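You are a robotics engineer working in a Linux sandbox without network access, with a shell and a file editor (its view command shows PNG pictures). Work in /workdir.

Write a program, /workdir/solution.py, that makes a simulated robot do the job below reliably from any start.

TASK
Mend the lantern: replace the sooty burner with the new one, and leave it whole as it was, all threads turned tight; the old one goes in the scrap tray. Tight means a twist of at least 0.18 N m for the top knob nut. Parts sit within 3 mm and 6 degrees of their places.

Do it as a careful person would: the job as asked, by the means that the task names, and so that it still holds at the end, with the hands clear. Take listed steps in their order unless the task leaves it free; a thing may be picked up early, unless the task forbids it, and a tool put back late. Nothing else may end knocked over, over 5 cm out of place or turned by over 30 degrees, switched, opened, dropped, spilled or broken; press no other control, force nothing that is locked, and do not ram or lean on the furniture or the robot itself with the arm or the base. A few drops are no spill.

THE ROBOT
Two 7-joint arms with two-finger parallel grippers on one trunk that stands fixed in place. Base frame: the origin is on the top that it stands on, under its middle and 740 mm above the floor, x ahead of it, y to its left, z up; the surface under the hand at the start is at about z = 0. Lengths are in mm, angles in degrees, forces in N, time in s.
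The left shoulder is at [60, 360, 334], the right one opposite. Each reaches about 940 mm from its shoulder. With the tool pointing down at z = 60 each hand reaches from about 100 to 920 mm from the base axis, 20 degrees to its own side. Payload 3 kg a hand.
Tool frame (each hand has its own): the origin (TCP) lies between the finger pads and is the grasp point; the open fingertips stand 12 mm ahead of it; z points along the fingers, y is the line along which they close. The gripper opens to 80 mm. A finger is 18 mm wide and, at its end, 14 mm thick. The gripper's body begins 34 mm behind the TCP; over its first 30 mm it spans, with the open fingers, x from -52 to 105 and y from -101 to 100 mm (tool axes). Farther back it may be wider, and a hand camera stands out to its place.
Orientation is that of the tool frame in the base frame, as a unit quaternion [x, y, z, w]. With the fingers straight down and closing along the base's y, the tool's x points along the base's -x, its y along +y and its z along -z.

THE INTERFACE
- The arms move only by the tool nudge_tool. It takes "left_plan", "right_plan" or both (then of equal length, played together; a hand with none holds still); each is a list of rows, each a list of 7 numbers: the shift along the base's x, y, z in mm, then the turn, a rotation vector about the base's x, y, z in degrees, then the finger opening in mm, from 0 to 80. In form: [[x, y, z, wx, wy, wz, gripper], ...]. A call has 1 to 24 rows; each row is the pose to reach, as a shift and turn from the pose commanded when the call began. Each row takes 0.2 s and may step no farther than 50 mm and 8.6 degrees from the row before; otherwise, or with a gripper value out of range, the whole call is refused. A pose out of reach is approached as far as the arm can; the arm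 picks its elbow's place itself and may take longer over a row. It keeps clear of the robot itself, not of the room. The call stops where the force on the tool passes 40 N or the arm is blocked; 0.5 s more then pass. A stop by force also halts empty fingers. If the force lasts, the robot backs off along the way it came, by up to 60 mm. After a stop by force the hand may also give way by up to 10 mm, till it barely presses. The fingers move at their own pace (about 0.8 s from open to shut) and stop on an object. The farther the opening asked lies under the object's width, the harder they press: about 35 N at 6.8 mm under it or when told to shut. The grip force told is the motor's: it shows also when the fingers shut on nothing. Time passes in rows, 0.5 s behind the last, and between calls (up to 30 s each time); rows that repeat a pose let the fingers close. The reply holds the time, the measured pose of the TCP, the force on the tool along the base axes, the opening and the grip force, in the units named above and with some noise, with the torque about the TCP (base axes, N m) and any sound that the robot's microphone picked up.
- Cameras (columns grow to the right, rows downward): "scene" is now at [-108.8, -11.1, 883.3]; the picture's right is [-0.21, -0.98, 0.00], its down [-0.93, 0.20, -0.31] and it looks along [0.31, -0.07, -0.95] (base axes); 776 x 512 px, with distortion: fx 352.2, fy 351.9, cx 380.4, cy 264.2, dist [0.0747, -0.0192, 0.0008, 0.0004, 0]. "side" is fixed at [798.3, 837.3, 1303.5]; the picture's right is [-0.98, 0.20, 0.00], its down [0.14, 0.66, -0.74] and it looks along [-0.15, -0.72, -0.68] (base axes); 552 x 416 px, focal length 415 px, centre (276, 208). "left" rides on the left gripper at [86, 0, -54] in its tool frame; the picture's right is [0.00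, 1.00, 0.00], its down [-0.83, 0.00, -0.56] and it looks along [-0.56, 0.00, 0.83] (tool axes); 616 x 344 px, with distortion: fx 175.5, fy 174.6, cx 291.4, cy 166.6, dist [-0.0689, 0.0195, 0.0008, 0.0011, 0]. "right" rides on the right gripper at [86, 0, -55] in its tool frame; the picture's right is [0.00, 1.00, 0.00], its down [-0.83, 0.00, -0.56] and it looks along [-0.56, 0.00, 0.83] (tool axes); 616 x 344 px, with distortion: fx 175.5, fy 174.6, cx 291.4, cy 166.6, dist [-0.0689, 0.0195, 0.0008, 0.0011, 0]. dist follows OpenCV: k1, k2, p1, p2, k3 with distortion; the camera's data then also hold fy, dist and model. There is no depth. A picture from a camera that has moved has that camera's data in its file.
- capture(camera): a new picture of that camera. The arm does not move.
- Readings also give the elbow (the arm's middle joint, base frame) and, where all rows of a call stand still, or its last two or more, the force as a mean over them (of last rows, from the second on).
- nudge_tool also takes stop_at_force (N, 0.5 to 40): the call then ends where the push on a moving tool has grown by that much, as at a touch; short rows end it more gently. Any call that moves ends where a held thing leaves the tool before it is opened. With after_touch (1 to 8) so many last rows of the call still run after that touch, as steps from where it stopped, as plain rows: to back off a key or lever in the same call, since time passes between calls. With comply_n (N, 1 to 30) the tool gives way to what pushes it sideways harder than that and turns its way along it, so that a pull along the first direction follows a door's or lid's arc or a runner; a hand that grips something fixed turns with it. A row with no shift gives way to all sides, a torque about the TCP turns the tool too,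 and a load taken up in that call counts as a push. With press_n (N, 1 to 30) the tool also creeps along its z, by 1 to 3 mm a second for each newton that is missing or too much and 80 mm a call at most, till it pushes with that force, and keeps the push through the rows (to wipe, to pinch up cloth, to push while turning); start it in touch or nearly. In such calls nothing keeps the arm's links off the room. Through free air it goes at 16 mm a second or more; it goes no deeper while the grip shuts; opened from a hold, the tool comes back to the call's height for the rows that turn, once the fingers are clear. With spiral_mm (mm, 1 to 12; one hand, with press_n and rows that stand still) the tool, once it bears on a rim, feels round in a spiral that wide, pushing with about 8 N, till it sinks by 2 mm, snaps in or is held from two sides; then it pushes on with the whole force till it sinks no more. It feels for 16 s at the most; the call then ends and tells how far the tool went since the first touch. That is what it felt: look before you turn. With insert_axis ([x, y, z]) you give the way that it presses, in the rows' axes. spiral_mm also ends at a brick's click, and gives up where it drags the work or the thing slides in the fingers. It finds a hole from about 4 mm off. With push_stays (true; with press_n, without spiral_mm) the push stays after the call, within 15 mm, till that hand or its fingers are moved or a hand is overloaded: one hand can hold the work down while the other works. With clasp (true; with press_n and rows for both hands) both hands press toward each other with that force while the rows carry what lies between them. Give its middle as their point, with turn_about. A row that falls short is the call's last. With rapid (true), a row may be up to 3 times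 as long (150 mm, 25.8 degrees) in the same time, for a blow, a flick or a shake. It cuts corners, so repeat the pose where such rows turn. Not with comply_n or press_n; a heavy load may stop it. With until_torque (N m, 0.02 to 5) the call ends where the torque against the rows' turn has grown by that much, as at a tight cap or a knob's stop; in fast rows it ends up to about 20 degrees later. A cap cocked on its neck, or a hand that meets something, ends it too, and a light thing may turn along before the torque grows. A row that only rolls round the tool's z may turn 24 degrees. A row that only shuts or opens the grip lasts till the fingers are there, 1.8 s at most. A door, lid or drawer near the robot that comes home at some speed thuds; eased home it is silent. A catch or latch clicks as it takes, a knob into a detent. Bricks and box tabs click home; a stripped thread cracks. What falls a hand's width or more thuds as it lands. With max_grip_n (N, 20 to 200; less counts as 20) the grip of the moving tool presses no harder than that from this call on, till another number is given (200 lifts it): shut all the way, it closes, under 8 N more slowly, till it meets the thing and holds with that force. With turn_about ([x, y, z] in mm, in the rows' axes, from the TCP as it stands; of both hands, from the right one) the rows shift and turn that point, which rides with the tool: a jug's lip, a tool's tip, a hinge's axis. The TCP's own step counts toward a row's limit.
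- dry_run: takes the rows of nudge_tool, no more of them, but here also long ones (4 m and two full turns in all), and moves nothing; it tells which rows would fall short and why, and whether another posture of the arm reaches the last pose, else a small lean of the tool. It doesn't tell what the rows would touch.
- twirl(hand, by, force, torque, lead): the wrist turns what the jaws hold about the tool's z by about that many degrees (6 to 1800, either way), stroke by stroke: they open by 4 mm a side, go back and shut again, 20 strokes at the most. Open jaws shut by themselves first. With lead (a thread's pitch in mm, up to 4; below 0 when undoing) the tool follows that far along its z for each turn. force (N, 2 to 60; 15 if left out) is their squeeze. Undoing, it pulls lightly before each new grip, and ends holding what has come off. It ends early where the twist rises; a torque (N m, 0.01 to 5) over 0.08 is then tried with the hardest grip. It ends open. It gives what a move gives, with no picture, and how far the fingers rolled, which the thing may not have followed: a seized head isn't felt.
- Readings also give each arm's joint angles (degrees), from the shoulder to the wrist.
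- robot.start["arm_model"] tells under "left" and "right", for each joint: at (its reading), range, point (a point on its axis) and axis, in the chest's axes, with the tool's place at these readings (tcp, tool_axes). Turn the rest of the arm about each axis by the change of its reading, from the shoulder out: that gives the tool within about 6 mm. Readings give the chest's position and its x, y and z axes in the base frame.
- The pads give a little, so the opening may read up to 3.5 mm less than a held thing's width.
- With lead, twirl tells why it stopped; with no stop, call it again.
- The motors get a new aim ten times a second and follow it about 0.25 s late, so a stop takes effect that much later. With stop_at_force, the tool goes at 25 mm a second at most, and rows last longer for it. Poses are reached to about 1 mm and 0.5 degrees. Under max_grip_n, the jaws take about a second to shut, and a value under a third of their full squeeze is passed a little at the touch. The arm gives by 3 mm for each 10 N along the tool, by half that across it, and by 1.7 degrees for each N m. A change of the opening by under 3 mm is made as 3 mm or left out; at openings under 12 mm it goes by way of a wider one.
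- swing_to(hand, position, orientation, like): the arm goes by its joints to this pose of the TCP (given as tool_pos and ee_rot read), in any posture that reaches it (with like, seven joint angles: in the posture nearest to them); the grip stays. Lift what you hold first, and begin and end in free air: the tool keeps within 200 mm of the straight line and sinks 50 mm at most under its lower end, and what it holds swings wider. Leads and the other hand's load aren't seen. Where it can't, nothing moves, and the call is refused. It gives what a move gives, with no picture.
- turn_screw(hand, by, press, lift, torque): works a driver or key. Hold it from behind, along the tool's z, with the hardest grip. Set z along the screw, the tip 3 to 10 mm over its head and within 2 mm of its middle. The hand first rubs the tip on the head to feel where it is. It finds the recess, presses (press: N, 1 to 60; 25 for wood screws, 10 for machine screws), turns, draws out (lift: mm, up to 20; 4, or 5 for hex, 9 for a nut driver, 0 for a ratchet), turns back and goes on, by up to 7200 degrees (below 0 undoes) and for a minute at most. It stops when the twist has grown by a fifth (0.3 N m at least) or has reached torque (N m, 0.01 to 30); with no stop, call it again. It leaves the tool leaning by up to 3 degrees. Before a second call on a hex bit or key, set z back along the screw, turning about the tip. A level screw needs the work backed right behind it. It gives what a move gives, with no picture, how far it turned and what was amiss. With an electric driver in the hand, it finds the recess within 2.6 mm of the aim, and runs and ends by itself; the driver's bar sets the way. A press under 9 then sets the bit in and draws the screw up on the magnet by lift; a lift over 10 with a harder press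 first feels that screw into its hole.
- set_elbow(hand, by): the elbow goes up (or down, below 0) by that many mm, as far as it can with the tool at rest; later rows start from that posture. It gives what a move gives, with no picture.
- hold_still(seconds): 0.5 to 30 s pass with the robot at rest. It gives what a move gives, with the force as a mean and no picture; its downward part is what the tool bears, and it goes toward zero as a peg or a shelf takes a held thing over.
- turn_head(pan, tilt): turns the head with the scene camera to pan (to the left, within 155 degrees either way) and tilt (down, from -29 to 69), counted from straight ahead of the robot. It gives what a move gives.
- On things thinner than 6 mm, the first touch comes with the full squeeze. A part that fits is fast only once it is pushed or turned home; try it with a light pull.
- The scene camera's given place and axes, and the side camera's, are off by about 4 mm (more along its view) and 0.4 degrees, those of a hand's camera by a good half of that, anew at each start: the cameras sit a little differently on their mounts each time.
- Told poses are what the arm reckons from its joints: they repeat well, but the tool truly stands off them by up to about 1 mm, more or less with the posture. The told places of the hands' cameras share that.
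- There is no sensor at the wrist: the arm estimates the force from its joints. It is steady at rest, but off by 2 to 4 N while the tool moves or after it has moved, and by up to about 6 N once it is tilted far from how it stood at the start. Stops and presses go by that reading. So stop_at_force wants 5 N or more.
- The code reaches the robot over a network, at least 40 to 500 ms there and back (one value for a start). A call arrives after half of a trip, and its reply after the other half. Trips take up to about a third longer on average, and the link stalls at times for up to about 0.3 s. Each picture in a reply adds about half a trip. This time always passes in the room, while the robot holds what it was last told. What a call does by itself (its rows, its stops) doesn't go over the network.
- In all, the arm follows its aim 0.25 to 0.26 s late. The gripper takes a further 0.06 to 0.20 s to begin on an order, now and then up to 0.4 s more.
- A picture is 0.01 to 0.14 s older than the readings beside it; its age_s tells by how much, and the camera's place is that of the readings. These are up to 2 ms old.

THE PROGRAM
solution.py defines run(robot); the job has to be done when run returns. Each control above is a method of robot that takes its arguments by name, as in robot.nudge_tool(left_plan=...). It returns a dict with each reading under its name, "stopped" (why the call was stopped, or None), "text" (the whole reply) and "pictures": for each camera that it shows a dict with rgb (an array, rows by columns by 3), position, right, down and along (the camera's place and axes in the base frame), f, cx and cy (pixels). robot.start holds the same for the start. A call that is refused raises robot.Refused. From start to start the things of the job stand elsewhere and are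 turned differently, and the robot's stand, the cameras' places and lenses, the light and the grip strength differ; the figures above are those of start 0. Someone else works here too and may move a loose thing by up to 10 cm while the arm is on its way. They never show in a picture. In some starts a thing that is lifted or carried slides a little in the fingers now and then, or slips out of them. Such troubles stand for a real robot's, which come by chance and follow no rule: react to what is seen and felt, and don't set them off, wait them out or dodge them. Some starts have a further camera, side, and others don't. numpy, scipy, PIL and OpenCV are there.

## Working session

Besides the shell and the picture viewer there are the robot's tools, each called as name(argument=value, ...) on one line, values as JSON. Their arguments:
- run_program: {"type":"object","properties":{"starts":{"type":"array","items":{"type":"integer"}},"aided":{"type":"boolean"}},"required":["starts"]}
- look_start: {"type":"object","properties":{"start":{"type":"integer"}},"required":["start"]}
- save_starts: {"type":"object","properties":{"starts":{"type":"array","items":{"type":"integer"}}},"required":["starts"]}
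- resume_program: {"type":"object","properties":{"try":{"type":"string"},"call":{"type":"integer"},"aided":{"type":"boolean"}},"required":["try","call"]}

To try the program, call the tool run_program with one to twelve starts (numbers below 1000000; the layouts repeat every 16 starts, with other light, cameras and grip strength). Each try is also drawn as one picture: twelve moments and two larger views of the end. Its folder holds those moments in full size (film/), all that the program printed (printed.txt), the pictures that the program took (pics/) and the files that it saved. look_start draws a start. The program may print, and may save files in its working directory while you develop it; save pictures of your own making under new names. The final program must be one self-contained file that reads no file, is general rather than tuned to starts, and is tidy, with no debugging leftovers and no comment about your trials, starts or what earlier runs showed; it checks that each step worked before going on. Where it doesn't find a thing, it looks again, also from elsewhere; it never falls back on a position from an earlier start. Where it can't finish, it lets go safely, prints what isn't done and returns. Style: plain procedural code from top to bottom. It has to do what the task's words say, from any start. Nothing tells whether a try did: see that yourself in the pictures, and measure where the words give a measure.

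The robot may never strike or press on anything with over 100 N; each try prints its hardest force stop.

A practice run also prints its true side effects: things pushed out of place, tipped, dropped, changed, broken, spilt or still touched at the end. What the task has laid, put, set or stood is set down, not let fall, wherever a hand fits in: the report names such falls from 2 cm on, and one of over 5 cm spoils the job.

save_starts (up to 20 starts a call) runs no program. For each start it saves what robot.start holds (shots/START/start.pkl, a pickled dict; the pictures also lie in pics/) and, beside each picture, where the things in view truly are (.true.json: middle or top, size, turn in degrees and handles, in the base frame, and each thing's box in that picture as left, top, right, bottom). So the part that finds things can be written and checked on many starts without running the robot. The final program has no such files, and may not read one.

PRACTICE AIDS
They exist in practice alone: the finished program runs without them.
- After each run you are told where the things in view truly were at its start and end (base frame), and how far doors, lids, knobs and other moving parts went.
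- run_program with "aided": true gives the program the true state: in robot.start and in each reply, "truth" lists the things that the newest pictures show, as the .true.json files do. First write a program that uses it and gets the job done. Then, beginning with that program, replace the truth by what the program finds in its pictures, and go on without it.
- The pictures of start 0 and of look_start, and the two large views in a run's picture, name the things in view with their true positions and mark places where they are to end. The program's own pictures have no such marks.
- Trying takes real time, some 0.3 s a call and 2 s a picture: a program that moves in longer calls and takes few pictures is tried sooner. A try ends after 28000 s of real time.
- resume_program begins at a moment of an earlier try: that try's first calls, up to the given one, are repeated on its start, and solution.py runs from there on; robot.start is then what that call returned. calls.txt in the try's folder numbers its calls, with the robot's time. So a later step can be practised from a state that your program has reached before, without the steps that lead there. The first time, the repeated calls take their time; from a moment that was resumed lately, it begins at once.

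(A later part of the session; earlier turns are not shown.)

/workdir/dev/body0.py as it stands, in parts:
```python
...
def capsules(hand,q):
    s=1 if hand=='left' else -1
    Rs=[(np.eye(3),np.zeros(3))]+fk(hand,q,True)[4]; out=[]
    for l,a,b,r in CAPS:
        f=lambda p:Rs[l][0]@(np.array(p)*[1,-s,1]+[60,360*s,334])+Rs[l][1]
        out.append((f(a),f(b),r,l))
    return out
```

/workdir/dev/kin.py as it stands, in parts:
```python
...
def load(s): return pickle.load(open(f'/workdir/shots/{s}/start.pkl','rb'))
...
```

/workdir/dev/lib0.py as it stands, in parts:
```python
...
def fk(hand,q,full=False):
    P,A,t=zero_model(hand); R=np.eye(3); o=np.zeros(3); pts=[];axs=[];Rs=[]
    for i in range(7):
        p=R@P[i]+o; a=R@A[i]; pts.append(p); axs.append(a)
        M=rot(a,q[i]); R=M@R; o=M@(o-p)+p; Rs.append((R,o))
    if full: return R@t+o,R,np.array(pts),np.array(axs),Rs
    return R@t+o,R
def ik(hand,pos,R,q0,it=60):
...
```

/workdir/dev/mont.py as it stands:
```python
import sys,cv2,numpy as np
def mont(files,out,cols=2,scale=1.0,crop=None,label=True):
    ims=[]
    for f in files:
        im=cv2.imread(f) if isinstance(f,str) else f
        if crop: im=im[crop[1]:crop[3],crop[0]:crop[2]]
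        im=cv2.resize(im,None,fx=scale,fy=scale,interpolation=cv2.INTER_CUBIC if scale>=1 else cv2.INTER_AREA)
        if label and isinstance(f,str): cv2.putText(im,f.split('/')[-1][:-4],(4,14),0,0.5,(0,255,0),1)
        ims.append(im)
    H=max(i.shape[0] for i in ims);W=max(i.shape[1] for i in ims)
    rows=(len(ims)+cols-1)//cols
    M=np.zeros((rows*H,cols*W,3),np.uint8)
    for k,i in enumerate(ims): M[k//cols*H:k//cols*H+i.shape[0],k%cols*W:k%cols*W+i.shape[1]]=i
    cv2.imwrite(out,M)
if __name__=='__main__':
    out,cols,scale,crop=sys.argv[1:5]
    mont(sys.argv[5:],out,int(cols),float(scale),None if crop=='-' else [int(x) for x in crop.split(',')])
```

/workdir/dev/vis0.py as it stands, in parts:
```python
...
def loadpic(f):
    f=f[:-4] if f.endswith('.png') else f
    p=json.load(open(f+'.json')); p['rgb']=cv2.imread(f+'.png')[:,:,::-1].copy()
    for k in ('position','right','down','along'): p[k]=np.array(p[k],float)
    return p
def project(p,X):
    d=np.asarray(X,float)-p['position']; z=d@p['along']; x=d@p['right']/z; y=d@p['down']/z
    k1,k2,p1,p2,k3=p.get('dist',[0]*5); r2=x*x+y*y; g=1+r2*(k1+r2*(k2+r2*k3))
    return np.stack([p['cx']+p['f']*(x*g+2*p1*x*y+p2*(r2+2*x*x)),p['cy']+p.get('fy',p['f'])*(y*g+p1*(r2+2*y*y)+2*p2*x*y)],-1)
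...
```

View /workdir/pics/m.png

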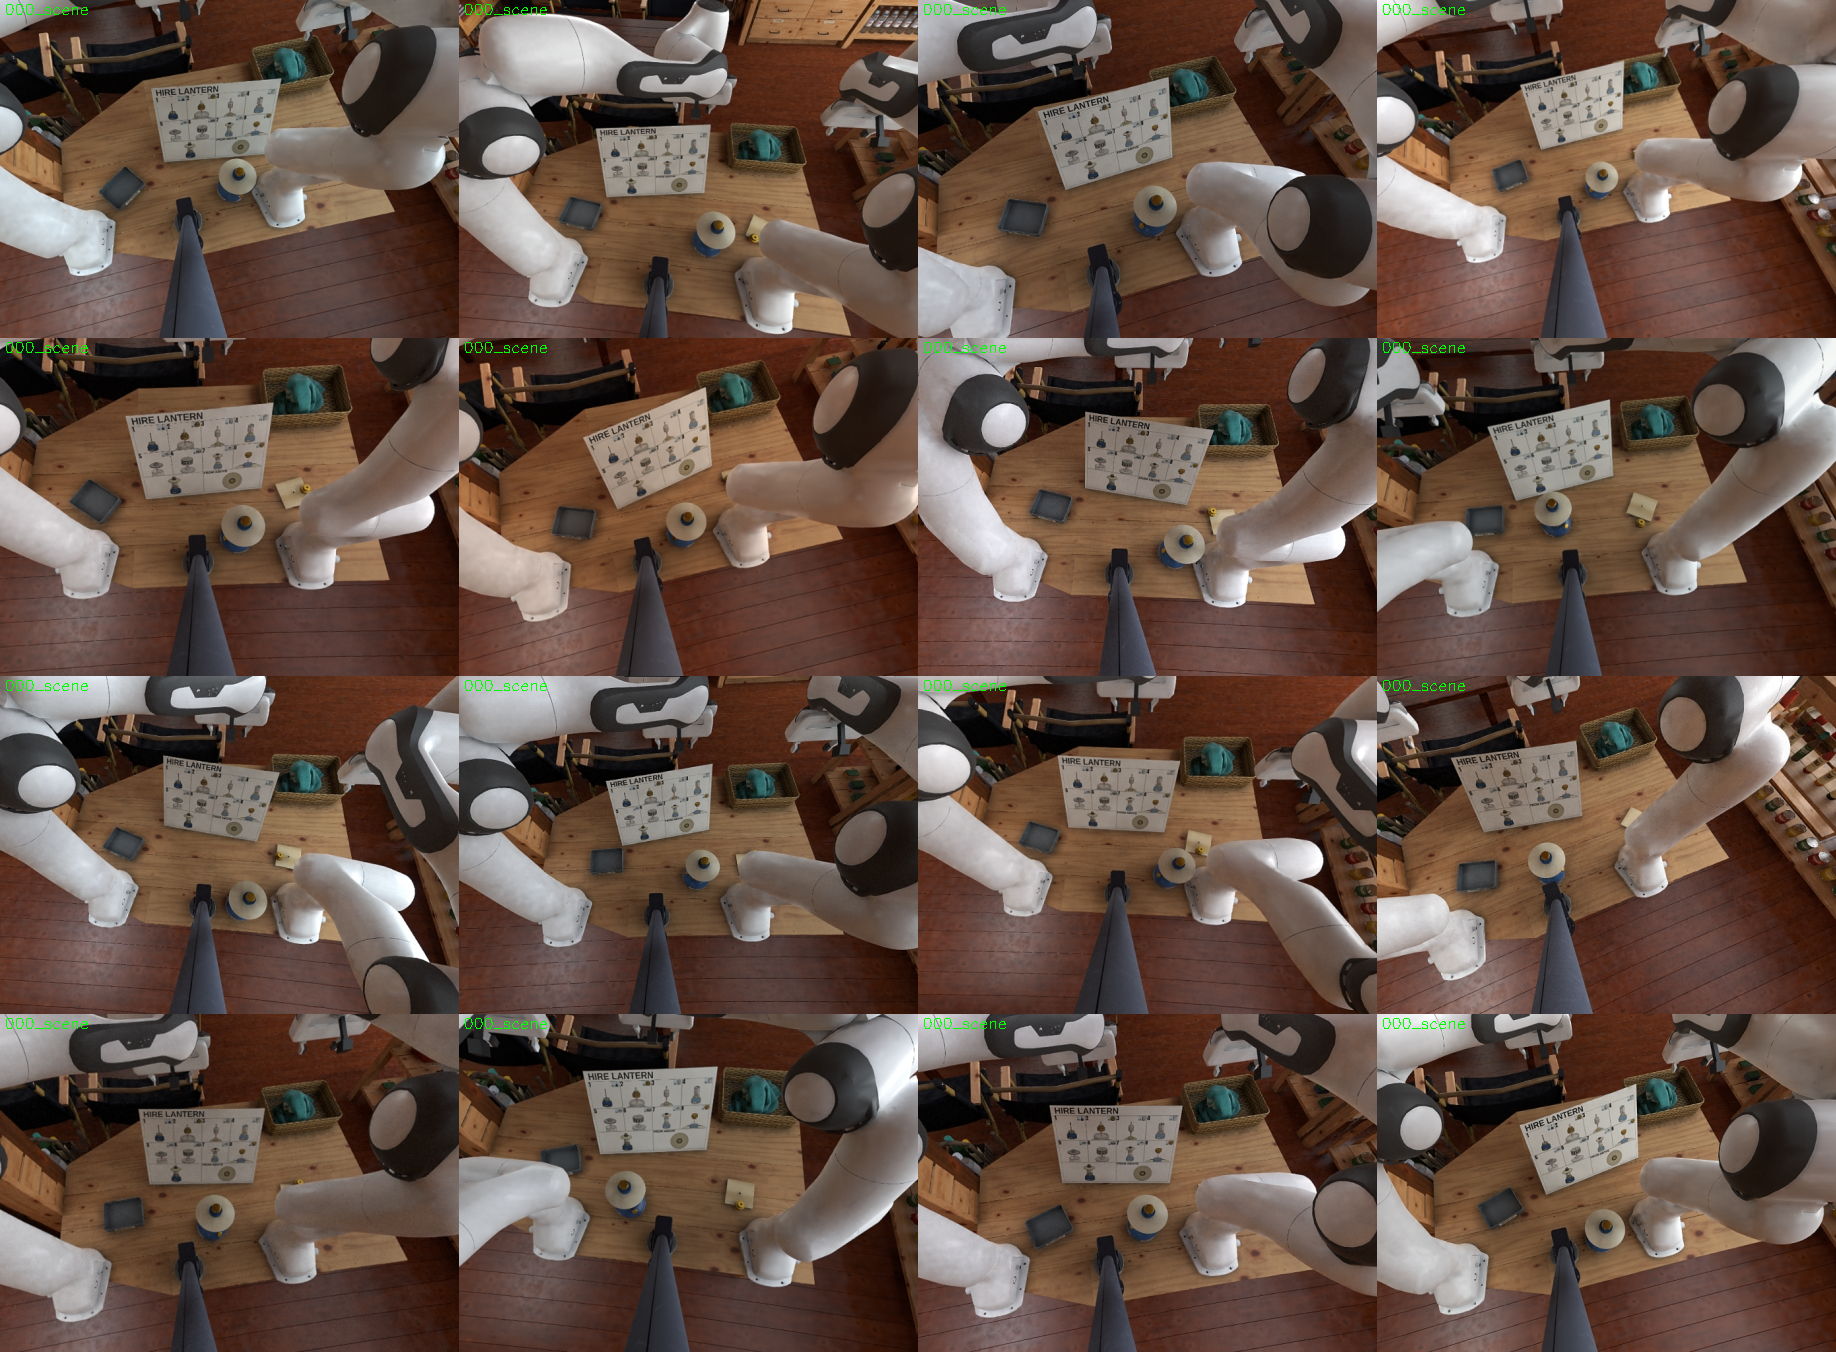

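```bash
cd /workdir/dev; cat > an2.py <<'E'
from lib0 import *
import re,glob
def follow(h,q,p1,R1,n=30,gain=0,rest=None):
    p0,R0=fk(h,q); w=Rot.from_matrix(R1@R0.T).as_rotvec()
    for k in range(1,n+1):
        q2=ik(h,p0+(p1-p0)*k/n,Rot.from_rotvec(w*k/n).as_matrix()@R0,q)
        if q2 is None: return None
        q=q2
    return q
def nullv(h,q):
    p,R,pts,axs,_=fk(h,q,True); J=np.vstack([np.cross(axs,p-pts).T,300*axs.T]); return np.linalg.svd(J)[2][-1]
def swivel(h,q):
    pts=fk(h,q,True)[2]; u=pts[4]-pts[0];u/=np.linalg.norm(u); e=pts[3]-pts[0]; e-=u*(e@u); z=np.array([0,0,1.])-u*u[2]
    return np.degrees(np.arctan2(np.cross(z,e)@u,z@e))
if __name__=='__main__':
  for d in ('010','011','012','013'):
    L=[l for l in open(glob.glob(f'../runs/{d}*/printed.txt')[0]) if re.match(r'   t [\d.]+ left',l)][:32]
    Q=[np.array(eval(re.search(r' q (\[[^]]*\])',l).group(1))) for l in L]; t=[float(l.split()[1]) for l in L]
    for a,b,t0,t1 in zip(Q,Q[1:],t,t[1:]):
        if np.abs(a-b).max()<6: continue
        q=follow('left',a,*fk('left',b))
        print(d,t1,round(t1-t0,1),b,'err',None if q is None else round(float((b-q)@nullv('left',b)*np.sign(nullv('left',b)[0])),1),'swivel %.0f -> %.0f'%(swivel('left',a),swivel('left',b)),'pred',None if q is None else round(swivel('left',q)))
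E
python3 an2.py
```

```text
010 8.9 2.4 [ 47.2  10.2  32.  127.6  -7.7  44.4 -65.7] err -0.7 swivel -0 -> -5 pred -5
010 81.4 8.9 [ 61.4   7.8  17.7 127.5  -3.5  45.  101.3] err -1.8 swivel -5 -> -2 pred -2
010 86.6 4.1 [ 51.8  -6.3   9.5 137.3   1.2  48.9 -29.2] err -2.4 swivel -2 -> 1 pred 1
010 88.4 1.8 [ 55.3  25.3   4.7 139.3  -7.6  15.6 -22.7] err 1.6 swivel 1 -> -2 pred -2
010 92.8 1.0 [ 53.4  20.3   6.8 140.5  -6.6  19.4 -23.8] err -0.6 swivel -2 -> -2 pred -2
010 94.8 2.0 [ 53.9  -3.4  13.6 133.8   1.2  49.5 -23. ] err -2.1 swivel -2 -> 1 pred 1
010 96.2 1.4 [ 59.4   6.6  19.6 127.1  -2.9  46.7  -8.8] err -0.8 swivel 1 -> -2 pred -2
010 100.2 1.2 [ 58.4   3.9  20.5 125.3  -1.6  51.1  -9.8] err -0.7 swivel -4 -> -1 pred -1
010 102.0 1.8 [ 56.5  23.6  12.9  97.6  -5.8  59.5 -18.4] err 3.4 swivel -1 -> -5 pred -6
011 123.5 1.4 [ 56.7   4.5  24.1 136.7 122.6  16.   41.8] err -0.5 swivel 2 -> -2 pred -2
011 124.8 1.3 [ 57.4  11.1  22.  135.  133.8  18.3  27.9] err -0.4 swivel -2 -> -4 pred -4
011 128.0 1.4 [ 56.    3.1  25.2 137.1 121.4  15.7  44.4] err -0.5 swivel -4 -> -1 pred -1
011 131.7 2.7 [ 56.2   7.8  23.9 135.9 129.1  17.   34.2] err -0.1 swivel -2 -> -3 pred -3
011 132.9 1.2 [ 55.6   3.   25.6 137.3 121.4  15.8  44.4] err -0.4 swivel -3 -> -1 pred -1
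011 140.1 5.0 [ 55.8   8.   24.2 135.9 129.6  17.3  33.3] err -0.2 swivel -2 -> -3 pred -3
011 141.4 1.3 [ 55.1   3.   25.9 137.3 121.7  16.   43.9] err -0.4 swivel -3 -> -1 pred -1
011 144.8 2.6 [ 55.4   6.8  25.1 136.2 128.2  16.7  35.5] err -0.2 swivel -2 -> -3 pred -3
011 150.2 5.4 [ 55.9  11.1  23.5 135.1 134.1  18.3  27.3] err -0.2 swivel -3 -> -4 pred -4
011 151.7 1.5 [ 54.5   3.   26.6 137.3 121.8  15.9  43.9] err -0.5 swivel -4 -> -1 pred -1
011 155.2 2.6 [ 54.5   7.1  25.6 135.9 127.3  16.7  36.1] err -0.1 swivel -2 -> -3 pred -3
011 161.8 6.6 [ 55.2  11.2  24.  135.1 134.1  18.4  27. ] err -0.3 swivel -3 -> -5 pred -5
011 163.2 1.4 [ 53.8   3.   27.2 137.3 122.   16.   43.6] err -0.5 swivel -5 -> -1 pred -1
011 166.6 2.5 [ 53.7   6.9  26.1 136.1 127.3  17.   35.8] err -0.2 swivel -2 -> -3 pred -3
011 172.6 1.2 [ 53.4   3.   27.5 137.4 122.5  16.2  42.9] err -0.2 swivel -4 -> -1 pred -1
012 178.7 2.5 [ 42.2  21.6  16.1 153.4 137.6  42.6  -0.8] err -1.6 swivel 7 -> -6 pred -6
012 182.7 1.2 [ 43.5  11.8  17.3 156.9 134.9  39.5   7.4] err -0.4 swivel -6 -> -4 pred -4
012 184.7 2.0 [ 48.7 -25.4  19.2 165.8 106.5  32.5  54.2] err -1.1 swivel -4 -> 8 pred 8
012 186.8 2.1 [ 49.1  -5.1  28.1 148.  120.9  22.3  43.9] err -0.7 swivel 8 -> 2 pred 2
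012 188.2 1.4 [ 50.6   7.2  30.  135.7 126.8  15.6  36.5] err -0.7 swivel 2 -> -4 pred -4
012 189.2 1.0 [ 51.6  12.4  27.7 134.3 134.5  17.2  25.8] err -0.4 swivel -4 -> -6 pred -6
012 194.1 1.7 [ 49.6   2.2  32.1 137.3 118.6  15.   47.5] err -0.5 swivel -6 -> -1 pred -1
012 198.1 4.0 [-63.5  51.6 123.2 163.3 129.3 -12.1   1.9] err None swivel -1 -> -45 pred None
012 200.3 2.2 [ -9.7  30.3  49.7 160.2 131.9  31.2 -21.6] err -0.0 swivel -45 -> -25 pred -25
012 204.4 1.2 [-20.6  16.6  66.9 165.7 127.9  32.8  -5.6] err 1.1 swivel -25 -> -16 pred -16
012 208.2 3.8 [109.8 -49.9 -52.3 173.6  99.7  -7.   32. ] err 27.8 swivel -16 -> -39 pred -42
012 210.1 1.9 [116.8  -5.4 -39.1 146.7 122.   17.1  39.3] err -3.5 swivel -39 -> -3 pred -4
012 211.4 1.3 [116.3  10.3 -36.6 137.5 128.1  24.6  41.5] err -1.6 swivel -3 -> 6 pred 6
012 212.6 1.2 [118.1  18.  -39.2 137.1 133.4  31.4  38.2] err 4.0 swivel 6 -> 11 pred 10
012 216.9 2.2 [117.9  -4.5 -35.  138.6 106.8  11.7  59.6] err -4.5 swivel 11 -> -3 pred -3
012 220.7 3.8 [124.  -56.8 -49.  164.  111.6 -20.5  30.3] err None swivel -3 -> -46 pred None
012 222.1 1.4 [107.5 -45.2 -55.7 172.6 117.3   0.2  11.3] err None swivel -46 -> -37 pred None
013 221.7 2.0 [102.9  33.8 -41.9 132.8 124.3  50.6  39.1] err 6.6 swivel -2 -> 22 pred 19
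013 226.2 1.3 [104.1  25.8 -43.2 134.8 118.8  45.5  41.8] err -1.7 swivel 23 -> 17 pred 18
013 227.8 1.6 [109.1   3.6 -46.7 137.4  96.7  30.1  57.8] err -1.0 swivel 17 -> 3 pred 3
013 229.4 1.6 [118.1  -9.2 -39.5 146.7 119.6  13.5  41.4] err 3.3 swivel 3 -> -6 pred -6
013 231.0 1.6 [110.9  15.4 -42.5 154.8 145.2  68.8  17.1] err 0.9 swivel -6 -> 11 pred 10
013 232.2 1.2 [108.5  24.1 -37.7 150.6 150.9  78.1  17.5] err -1.0 swivel 11 -> 15 pred 15
013 233.6 1.4 [114.3  21.5 -38.5 141.5 145.7  50.2  26.1] err 1.0 swivel 15 -> 13 pred 13
013 238.1 2.1 [114.6   0.6 -38.1 141.5 135.6  30.9  29.5] err -3.8 swivel 13 -> 0 pred 0
013 239.5 1.4 [112.6 -11.5 -45.5 153.2 128.3  31.5  23.9] err 4.5 swivel 0 -> -8 pred -7
013 240.8 1.3 [110.4  14.  -46.5 156.9 136.7  59.2  18.8] err -0.1 swivel -8 -> 10 pred 10
013 241.8 1.0 [107.4   8.3 -49.3 163.7 132.6  59.6  13.4] err -1.8 swivel 10 -> 6 pred 7
013 243.0 1.2 [105.   26.3 -43.1 160.9 139.7  74.5  14.2] err 1.5 swivel 6 -> 19 pred 19
013 247.3 1.2 [106.6  13.  -47.8 163.2 134.1  63.6  13.6] err -1.6 swivel 20 -> 10 pred 10
013 249.5 1.2 [110.6  13.8 -46.4 156.8 137.1  58.5  18.4] err 2.3 swivel 6 -> 10 pred 10
013 250.9 1.4 [113.3 -10.2 -40.7 150.6 133.6  28.6  23.2] err -3.6 swivel 10 -> -7 pred -7
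013 252.5 1.6 [112.8  16.  -44.4 154.9 145.7  69.8  17.6] err 4.1 swivel -7 -> 11 pred 10
013 253.5 1.0 [110.4  25.3 -39.  150.5 152.1  78.7  18.3] err -0.8 swivel 11 -> 16 pred 17
013 255.6 2.1 [115.   25.6 -39.2 142.2 149.   56.1  24.7] err 0.7 swivel 16 -> 16 pred 16
```

```bash
cd /workdir
cd dev; cat > an3.py <<'E'
from vis0 import *
from mont import mont
ims=[]
for i in range(16):
    p=loadpic(f'../shots/{i}/pics/000_scene.png'); s=0.25
    X,Y=np.meshgrid(np.arange(950,-250,-1/s),np.arange(900,-1000,-1/s),indexing='ij')
    m=project(p,np.stack([X,Y,0*X],-1)).astype(np.float32); im=cv2.remap(p['rgb'][:,:,::-1].copy(),m[...,0],m[...,1],cv2.INTER_LINEAR)
    for x in range(-200,901,200):
        for y in range(-800,801,200): cv2.circle(im,(int((900-y)*s),int((950-x)*s)),2,(0,255,0) if x and y else (0,0,255),-1)
    cv2.putText(im,str(i),(5,20),0,0.7,(0,255,255),2); ims.append(im)
mont(ims,'../pics/m.png',4)
E
python3 an3.py
```

```text
(no output)
```

View /workdir/pics/m.png

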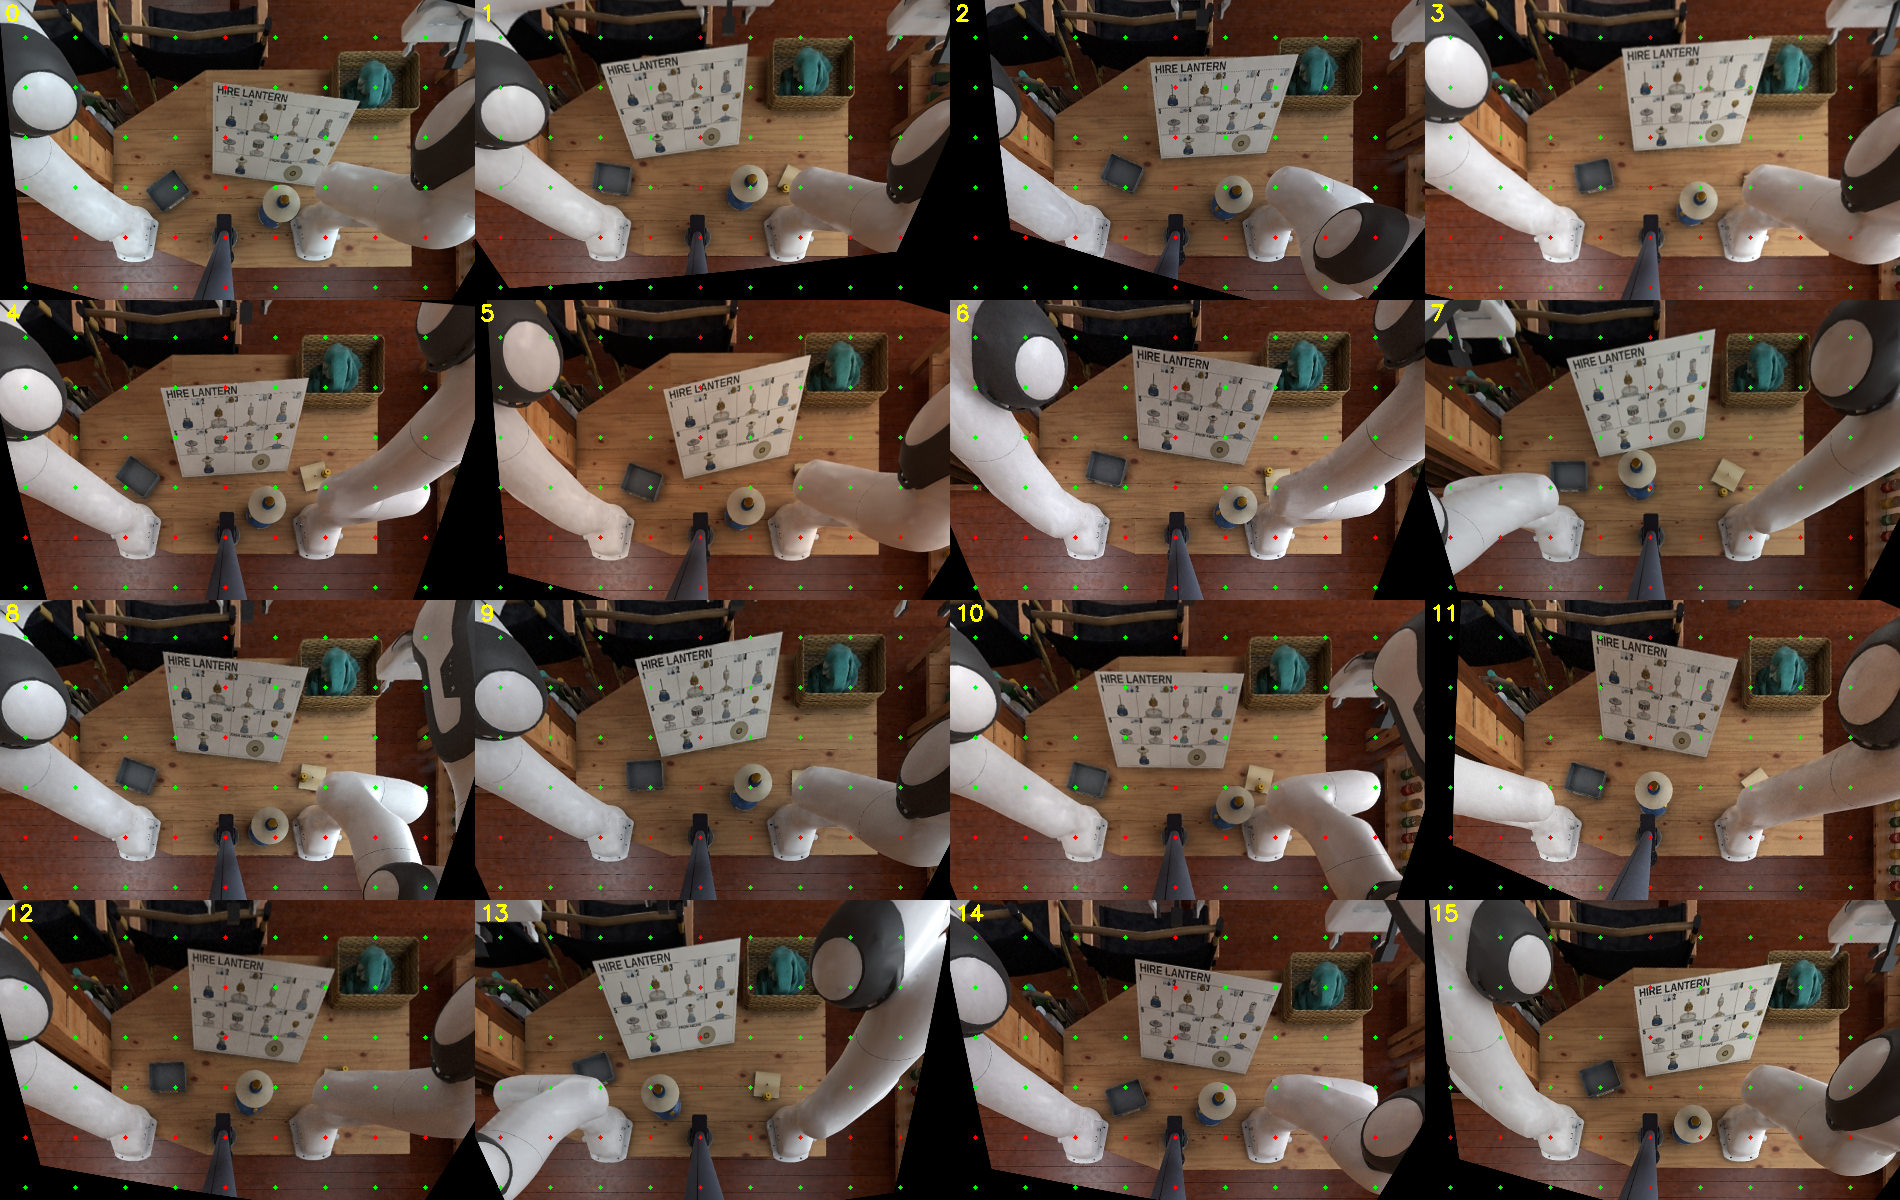

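```bash
cd /workdir/dev; python3 - <<'E'
from body0 import *
import pickle
for q in ([109.8,-49.9,-52.3,173.6,99.7,-7,32],[124.0,-56.8,-49.0,164.0,111.6,-20.5,30.3],[-63.5,51.6,123.2,163.3,129.3,-12.1,1.9],[107.5,-45.2,-55.7,172.6,117.3,0.2,11.3]):
    C=capsules('left',np.array(q)); b=max(((p[1]+r,p,l) for a,c,r,l in C for p in (a,c)),key=lambda t:t[0]); print(b)
for i in range(16):
    s=pickle.load(open(f'/workdir/shots/{i}/start.pkl','rb')); o=[]
    for h in ('left','right'):
        C=capsules(h,np.array(s[h+'_joint angles'])); P=np.array([[*p,r] for a,c,r,l in C for p in (a,c)])
        o+=[h,s[h+'_joint angles'],'x>%d y %d..%d'%((P[:,0]-P[:,3]).min(),(P[:,1]-P[:,3]).min(),(P[:,1]+P[:,3]).max())]
    print(i,*o)
E
cd ..; python3 dev/mont.py pics/m.png 3 1.1 - $(for i in 0 1 7 12 13 15; do echo shots/$i/pics/000_side.png; done)
```

```text
(np.float64(603.4412760907159), array([233.7, 549.4, 543.1]), 4)
(np.float64(583.4714259733862), array([173.5, 526.5, 482.7]), 3)
(np.float64(591.6354689128862), array([259.8, 537.6, 529.9]), 4)
(np.float64(597.0557958331487), array([222.1, 543.1, 557.7]), 4)
0 left [41.2, 9.7, 6.8, 90.0, -1.1, 80.4, 48.1] x>-92 y -197..474 right [-23.8, -24.9, 0.2, 143.9, 0.0, 61.0, -23.7] x>-92 y -627..-229
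1 left [34.2, 7.1, 11.6, 103.2, -1.6, 69.9, 46.1] x>-92 y -168..480 right [-23.7, -24.4, 0.3, 140.1, 0.2, 64.2, -23.5] x>-92 y -629..-230
2 left [42.8, 6.4, 2.2, 102.8, -0.3, 70.8, 45.1] x>-92 y -164..473 right [-21.1, -46.4, -5.0, 142.8, -3.6, 83.5, -24.2] x>-180 y -610..-198
3 left [26.7, 9.3, 11.3, 92.1, -1.9, 78.8, 38.4] x>-92 y -113..485 right [-18.8, -28.3, 0.1, 143.0, 0.0, 65.3, -18.8] x>-97 y -591..-226
4 left [32.8, 4.1, 10.8, 106.4, -0.8, 69.6, 43.8] x>-92 y -143..481 right [-0.5, 13.7, 0.5, 93.4, -0.2, 72.8, 0.1] x>-92 y -492..-227
5 left [32.6, 15.1, 5.2, 87.7, -1.4, 77.2, 37.9] x>-92 y -132..481 right [-22.9, -25.4, -2.4, 128.2, -0.9, 77.2, -24.8] x>-92 y -647..-232
6 left [37.9, 18.7, 3.8, 90.4, -1.3, 71.0, 41.9] x>-92 y -177..477 right [0.5, 14.4, -0.5, 96.6, 0.1, 69.1, -0.1] x>-92 y -492..-227
7 left [-4.4, -35.1, -0.6, 148.7, -0.4, 66.3, -4.9] x>-131 y 227..496 right [27.2, 8.5, 4.5, 106.6, -0.7, 64.9, 31.9] x>-92 y -484..57
8 left [35.2, 4.1, 8.5, 104.3, -0.6, 71.7, 43.9] x>-92 y -145..479 right [-9.9, -59.3, -2.2, 157.4, -2.0, 81.9, -10.8] x>-231 y -521..-212
9 left [34.9, 7.6, 11.8, 97.6, -1.6, 75.0, 47.0] x>-92 y -178..479 right [-15.6, -28.6, -1.8, 135.5, -0.9, 73.1, -16.9] x>-100 y -587..-229
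10 left [37.1, 2.1, 5.3, 104.5, -0.2, 73.2, 42.5] x>-92 y -131..477 right [6.0, -64.5, -23.0, 163.3, -21.0, 80.0, -0.6] x>-245 y -557..-227
11 left [5.0, -6.2, 3.9, 125.3, 0.5, 60.8, 8.6] x>-92 y 162..492 right [12.5, -5.5, 5.8, 122.4, 0.6, 63.1, 18.0] x>-92 y -491..-90
12 left [34.9, 2.6, 7.5, 107.6, -0.4, 69.9, 42.4] x>-92 y -130..479 right [-9.5, -18.2, -1.9, 125.8, -0.6, 72.6, -11.2] x>-92 y -557..-228
13 left [-0.6, -47.2, -3.4, 144.0, -2.5, 83.2, -2.7] x>-173 y 227..493 right [37.2, 20.0, 5.3, 90.8, -1.9, 69.3, 42.9] x>-92 y -477..185
14 left [27.8, 6.4, 11.5, 107.7, -1.4, 66.0, 39.8] x>-92 y -114..484 right [-6.3, -38.6, -2.4, 145.8, -1.6, 72.8, -7.7] x>-142 y -520..-227
15 left [37.1, 24.8, 2.7, 82.8, -1.2, 72.3, 39.9] x>-92 y -179..477 right [-19.7, -33.0, -1.3, 146.5, -0.7, 66.5, -20.4] x>-113 y -598..-218
```

View /workdir/pics/m.png

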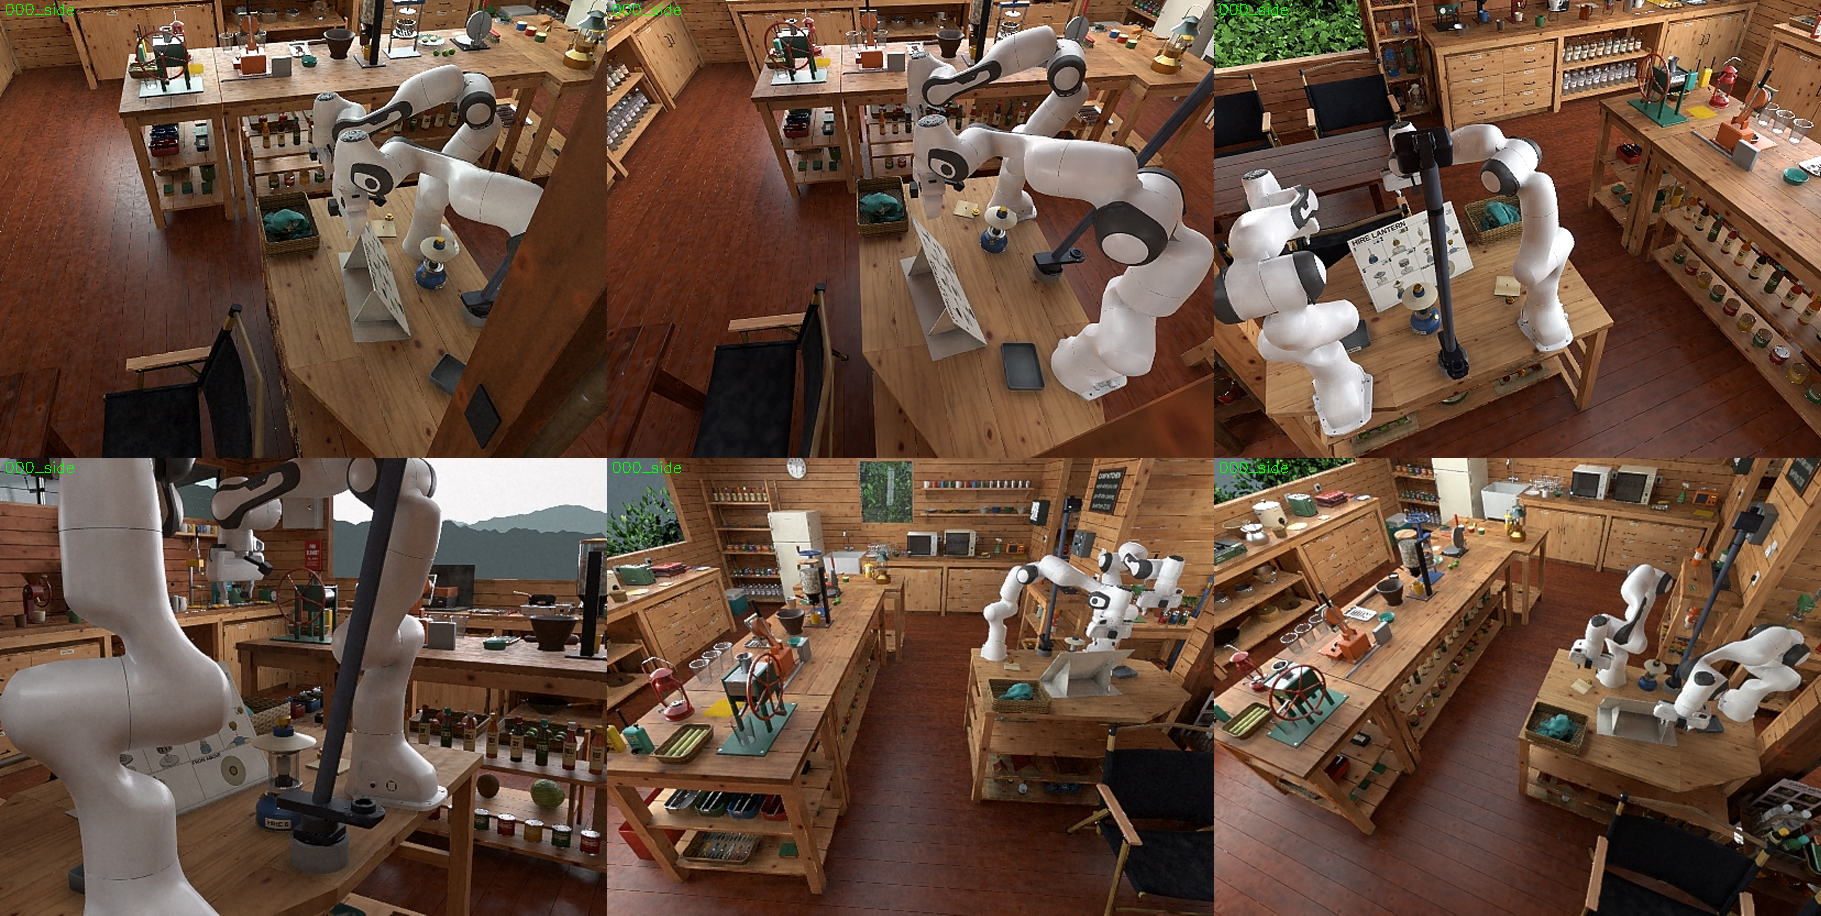

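```bash
cd /workdir; cat > solution.py <<'E'
def run(robot):
    for pan,tilt in ((80,45),(130,45),(60,15)):
        robot.turn_head(pan=pan,tilt=tilt); robot.capture(camera='scene')
E
```

```text
(no output)
```

run_program(starts=[0,1], aided=true)

```text
start 0: the program ran to its end; ended at 7 s after 6 calls; force stops 0; side effects: none; picture: runs/020_start0/film.png
truly, at the start (base frame, mm): hire lantern tank middle [92.0, -191.0, 99.0], turned -157.0 degrees; burner middle [127.0, -545.0, 18.0], turned -15.0 degrees; lantern shade middle [93.0, -190.0, 175.0], turned -157.0 degrees; top knob nut middle [93.0, -190.0, 200.0], turned -157.0 degrees; sooty burner middle [93.0, -190.0, 87.0], turned -157.0 degrees; scrap tray top [184.0, 220.0, 4.0], turned -54.0 degrees; teal t-shirt middle [571.0, -566.0, 37.0], its own corners (two of the hem, then the upper outer ends) [[492.0, -570.0, 6.0], [564.0, -562.0, 6.0], [620.0, -664.0, 6.0], [516.0, -489.0, 6.0]], the middle of its top edge [655.0, -588.0, 10.0], 21% lying open; washing basket middle [568.0, -575.0, 40.0], turned -90.0 degrees; lantern leaflet middle [328.0, -175.0, 133.0], turned -98.0 degrees; spare part stand middle [171.0, -493.0, 11.0], turned -103.0 degrees
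truly, at the end (base frame, mm): hire lantern tank middle [92.0, -191.0, 99.0], turned -157.0 degrees; burner middle [127.0, -545.0, 18.0], turned -15.0 degrees; lantern shade middle [93.0, -190.0, 175.0], turned -157.0 degrees; top knob nut middle [93.0, -190.0, 200.0], turned -157.0 degrees; sooty burner middle [93.0, -190.0, 87.0], turned -157.0 degrees; scrap tray top [184.0, 220.0, 4.0], turned -54.0 degrees; teal t-shirt middle [571.0, -566.0, 37.0], its own corners (two of the hem, then the upper outer ends) [[492.0, -570.0, 6.0], [564.0, -562.0, 6.0], [620.0, -664.0, 6.0], [516.0, -489.0, 6.0]], the middle of its top edge [655.0, -588.0, 10.0], 21% lying open; washing basket middle [568.0, -575.0, 40.0], turned -90.0 degrees; lantern leaflet middle [328.0, -175.0, 133.0], turned -98.0 degrees; spare part stand middle [171.0, -493.0, 11.0], turned -103.0 degrees

start 1: the program ran to its end; ended at 7 s after 6 calls; force stops 0; side effects: none; picture: runs/020_start1/film.png
truly, at the start (base frame, mm): hire lantern tank middle [164.0, -171.0, 99.0], turned -125.0 degrees; burner middle [195.0, -345.0, 21.0], turned -171.0 degrees; lantern shade middle [165.0, -170.0, 175.0], turned -125.0 degrees; top knob nut middle [165.0, -170.0, 200.0], turned -125.0 degrees; sooty burner middle [165.0, -170.0, 87.0], turned -125.0 degrees; scrap tray top [229.0, 334.0, 4.0], turned -98.0 degrees; lantern leaflet middle [440.0, 58.0, 133.0], turned -82.0 degrees; teal t-shirt middle [621.0, -416.0, 37.0], its own corners (two of the hem, then the upper outer ends) [[542.0, -420.0, 6.0], [614.0, -412.0, 6.0], [670.0, -514.0, 6.0], [566.0, -339.0, 6.0]], the middle of its top edge [705.0, -438.0, 10.0], 21% lying open; washing basket middle [618.0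, -425.0, 40.0], turned -90.0 degrees; spare part stand middle [230.0, -383.0, 11.0], turned -115.0 degrees
truly, at the end (base frame, mm): hire lantern tank middle [164.0, -171.0, 99.0], turned -125.0 degrees; burner middle [195.0, -345.0, 21.0], turned -171.0 degrees; lantern shade middle [165.0, -170.0, 175.0], turned -125.0 degrees; top knob nut middle [165.0, -170.0, 200.0], turned -125.0 degrees; sooty burner middle [165.0, -170.0, 87.0], turned -125.0 degrees; scrap tray top [229.0, 334.0, 4.0], turned -98.0 degrees; lantern leaflet middle [440.0, 58.0, 133.0], turned -82.0 degrees; teal t-shirt middle [621.0, -416.0, 37.0], its own corners (two of the hem, then the upper outer ends) [[542.0, -420.0, 6.0], [614.0, -412.0, 6.0], [670.0, -514.0, 6.0], [566.0, -339.0, 6.0]], the middle of its top edge [705.0, -438.0, 10.0], 21% lying open; washing basket middle [618.0, -425.0, 40.0], turned -90.0 degrees; spare part stand middle [230.0, -383.0, 11.0], turned -115.0 degrees
```

```bash
cd /workdir; ls runs | tail -2; python3 dev/mont.py pics/m.png 3 0.8 - $(ls runs/02[01]_start*/pics/*scene.png | grep -v 000_)
```

```text
020_start0
020_start1
```

View /workdir/pics/m.png

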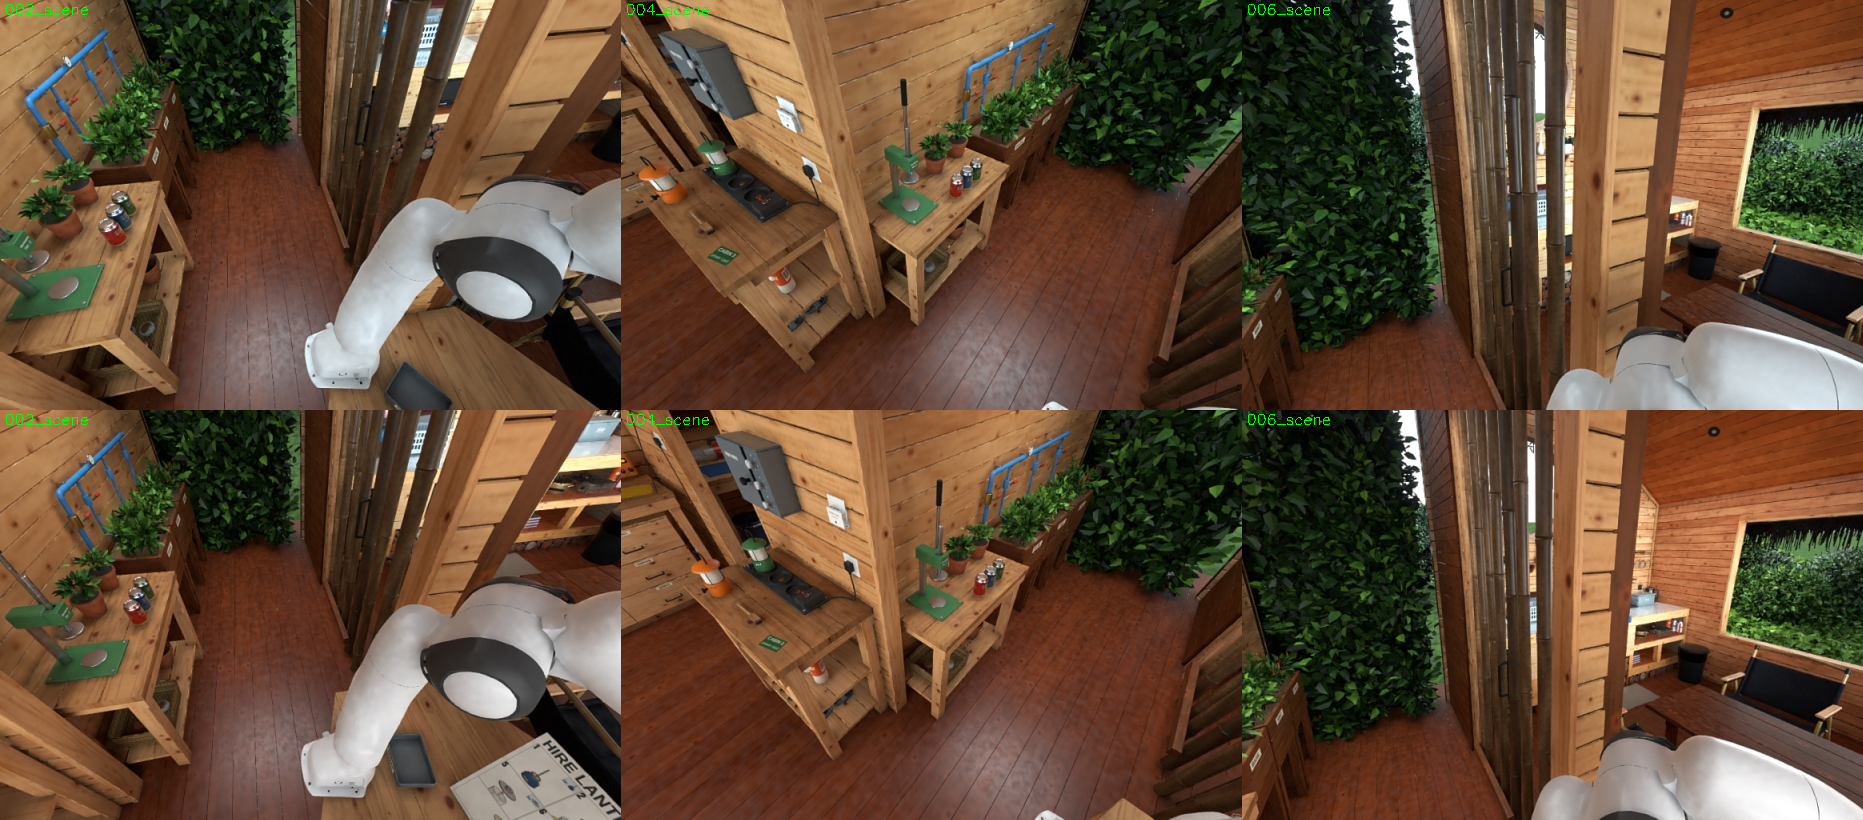

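```bash
cd /workdir
cd dev; cat > an4.py <<'E'
from vis0 import *
from mont import mont
import pickle
from scipy.spatial.transform import Rotation as Rot
np.set_printoptions(precision=2,suppress=True)
def toolpic(i,h):
    s=pickle.load(open(f'../shots/{i}/start.pkl','rb')); p=dict(s['pictures'][h]); R=Rot.from_quat(s[h+'_ee_rot']).as_matrix(); t=np.array(s[h+'_tool_pos'])
    p['position']=R.T@(np.array(p['position'])-t)
    for k in ('right','down','along'): p[k]=R.T@np.array(p[k])
    return p,s[h+'_finger_gap']
if __name__=='__main__':
    ims=[]
    for i in range(8):
        for h in ('left','right'):
            p,g=toolpic(i,h); print(i,h,p['position'],p['along'],round(p['f'],1),p['rgb'].shape,g)
            Z,Y=np.meshgrid(np.arange(25,-35,-1/5),np.r_[np.arange(-75,-30,1/5),np.arange(30,75,1/5)],indexing='ij')
            m=project(p,np.stack([Z*0+9,Y,Z],-1)).astype(np.float32); im=cv2.remap(p['rgb'][:,:,::-1].copy(),m[...,0],m[...,1],cv2.INTER_CUBIC)
            for z in range(-30,25,10):
                for y in (-70,-60,-50,-40,40,50,60,70): cv2.circle(im,(int((y+75 if y<0 else y+15)*5),int((25-z)*5)),1,(0,255,0) if z else (0,0,255),-1)
            ims.append(im)
    mont(ims,'../pics/m.png',4)
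E
python3 an4.py
```

```text
0 left [ 85.2   0.8 -54.7] [-0.56 -0.    0.83] 175.5 (344, 616, 3) 80.1
0 right [ 85.49  -1.31 -55.37] [-0.56 -0.    0.83] 175.5 (344, 616, 3) 80.1
1 left [ 85.5    0.46 -54.8 ] [-0.56  0.    0.83] 175.5 (344, 616, 3) 80.0
1 right [ 85.6  -1.  -55.2] [-0.56  0.    0.83] 175.5 (344, 616, 3) 80.0
2 left [ 85.2    0.78 -54.6 ] [-0.56 -0.    0.83] 175.5 (344, 616, 3) 79.9
2 right [ 85.8   -1.19 -55.2 ] [-0.56  0.    0.83] 175.5 (344, 616, 3) 79.9
3 left [ 85.39   0.47 -54.57] [-0.56 -0.    0.83] 175.5 (344, 616, 3) 79.9
3 right [ 85.5  -1.1 -55.2] [-0.56 -0.    0.83] 175.5 (344, 616, 3) 79.9
4 left [ 85.1   0.7 -54.6] [-0.56 -0.    0.83] 175.5 (344, 616, 3) 80.0
4 right [ 85.7  -1.2 -55.5] [-0.56 -0.    0.83] 175.5 (344, 616, 3) 80.0
5 left [ 84.8   0.4 -54.7] [-0.56  0.    0.83] 175.5 (344, 616, 3) 80.1
5 right [ 85.69  -1.15 -55.28] [-0.56 -0.    0.83] 175.5 (344, 616, 3) 80.1
6 left [ 85.2   0.6 -54.8] [-0.56  0.    0.83] 175.5 (344, 616, 3) 80.0
6 right [ 85.6  -1.1 -55.4] [-0.56  0.    0.83] 175.5 (344, 616, 3) 80.0
7 left [ 85.39   0.63 -54.77] [-0.56  0.    0.83] 175.5 (344, 616, 3) 80.0
7 right [ 85.6  -1.3 -55.4] [-0.56  0.    0.83] 175.5 (344, 616, 3) 80.0
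```

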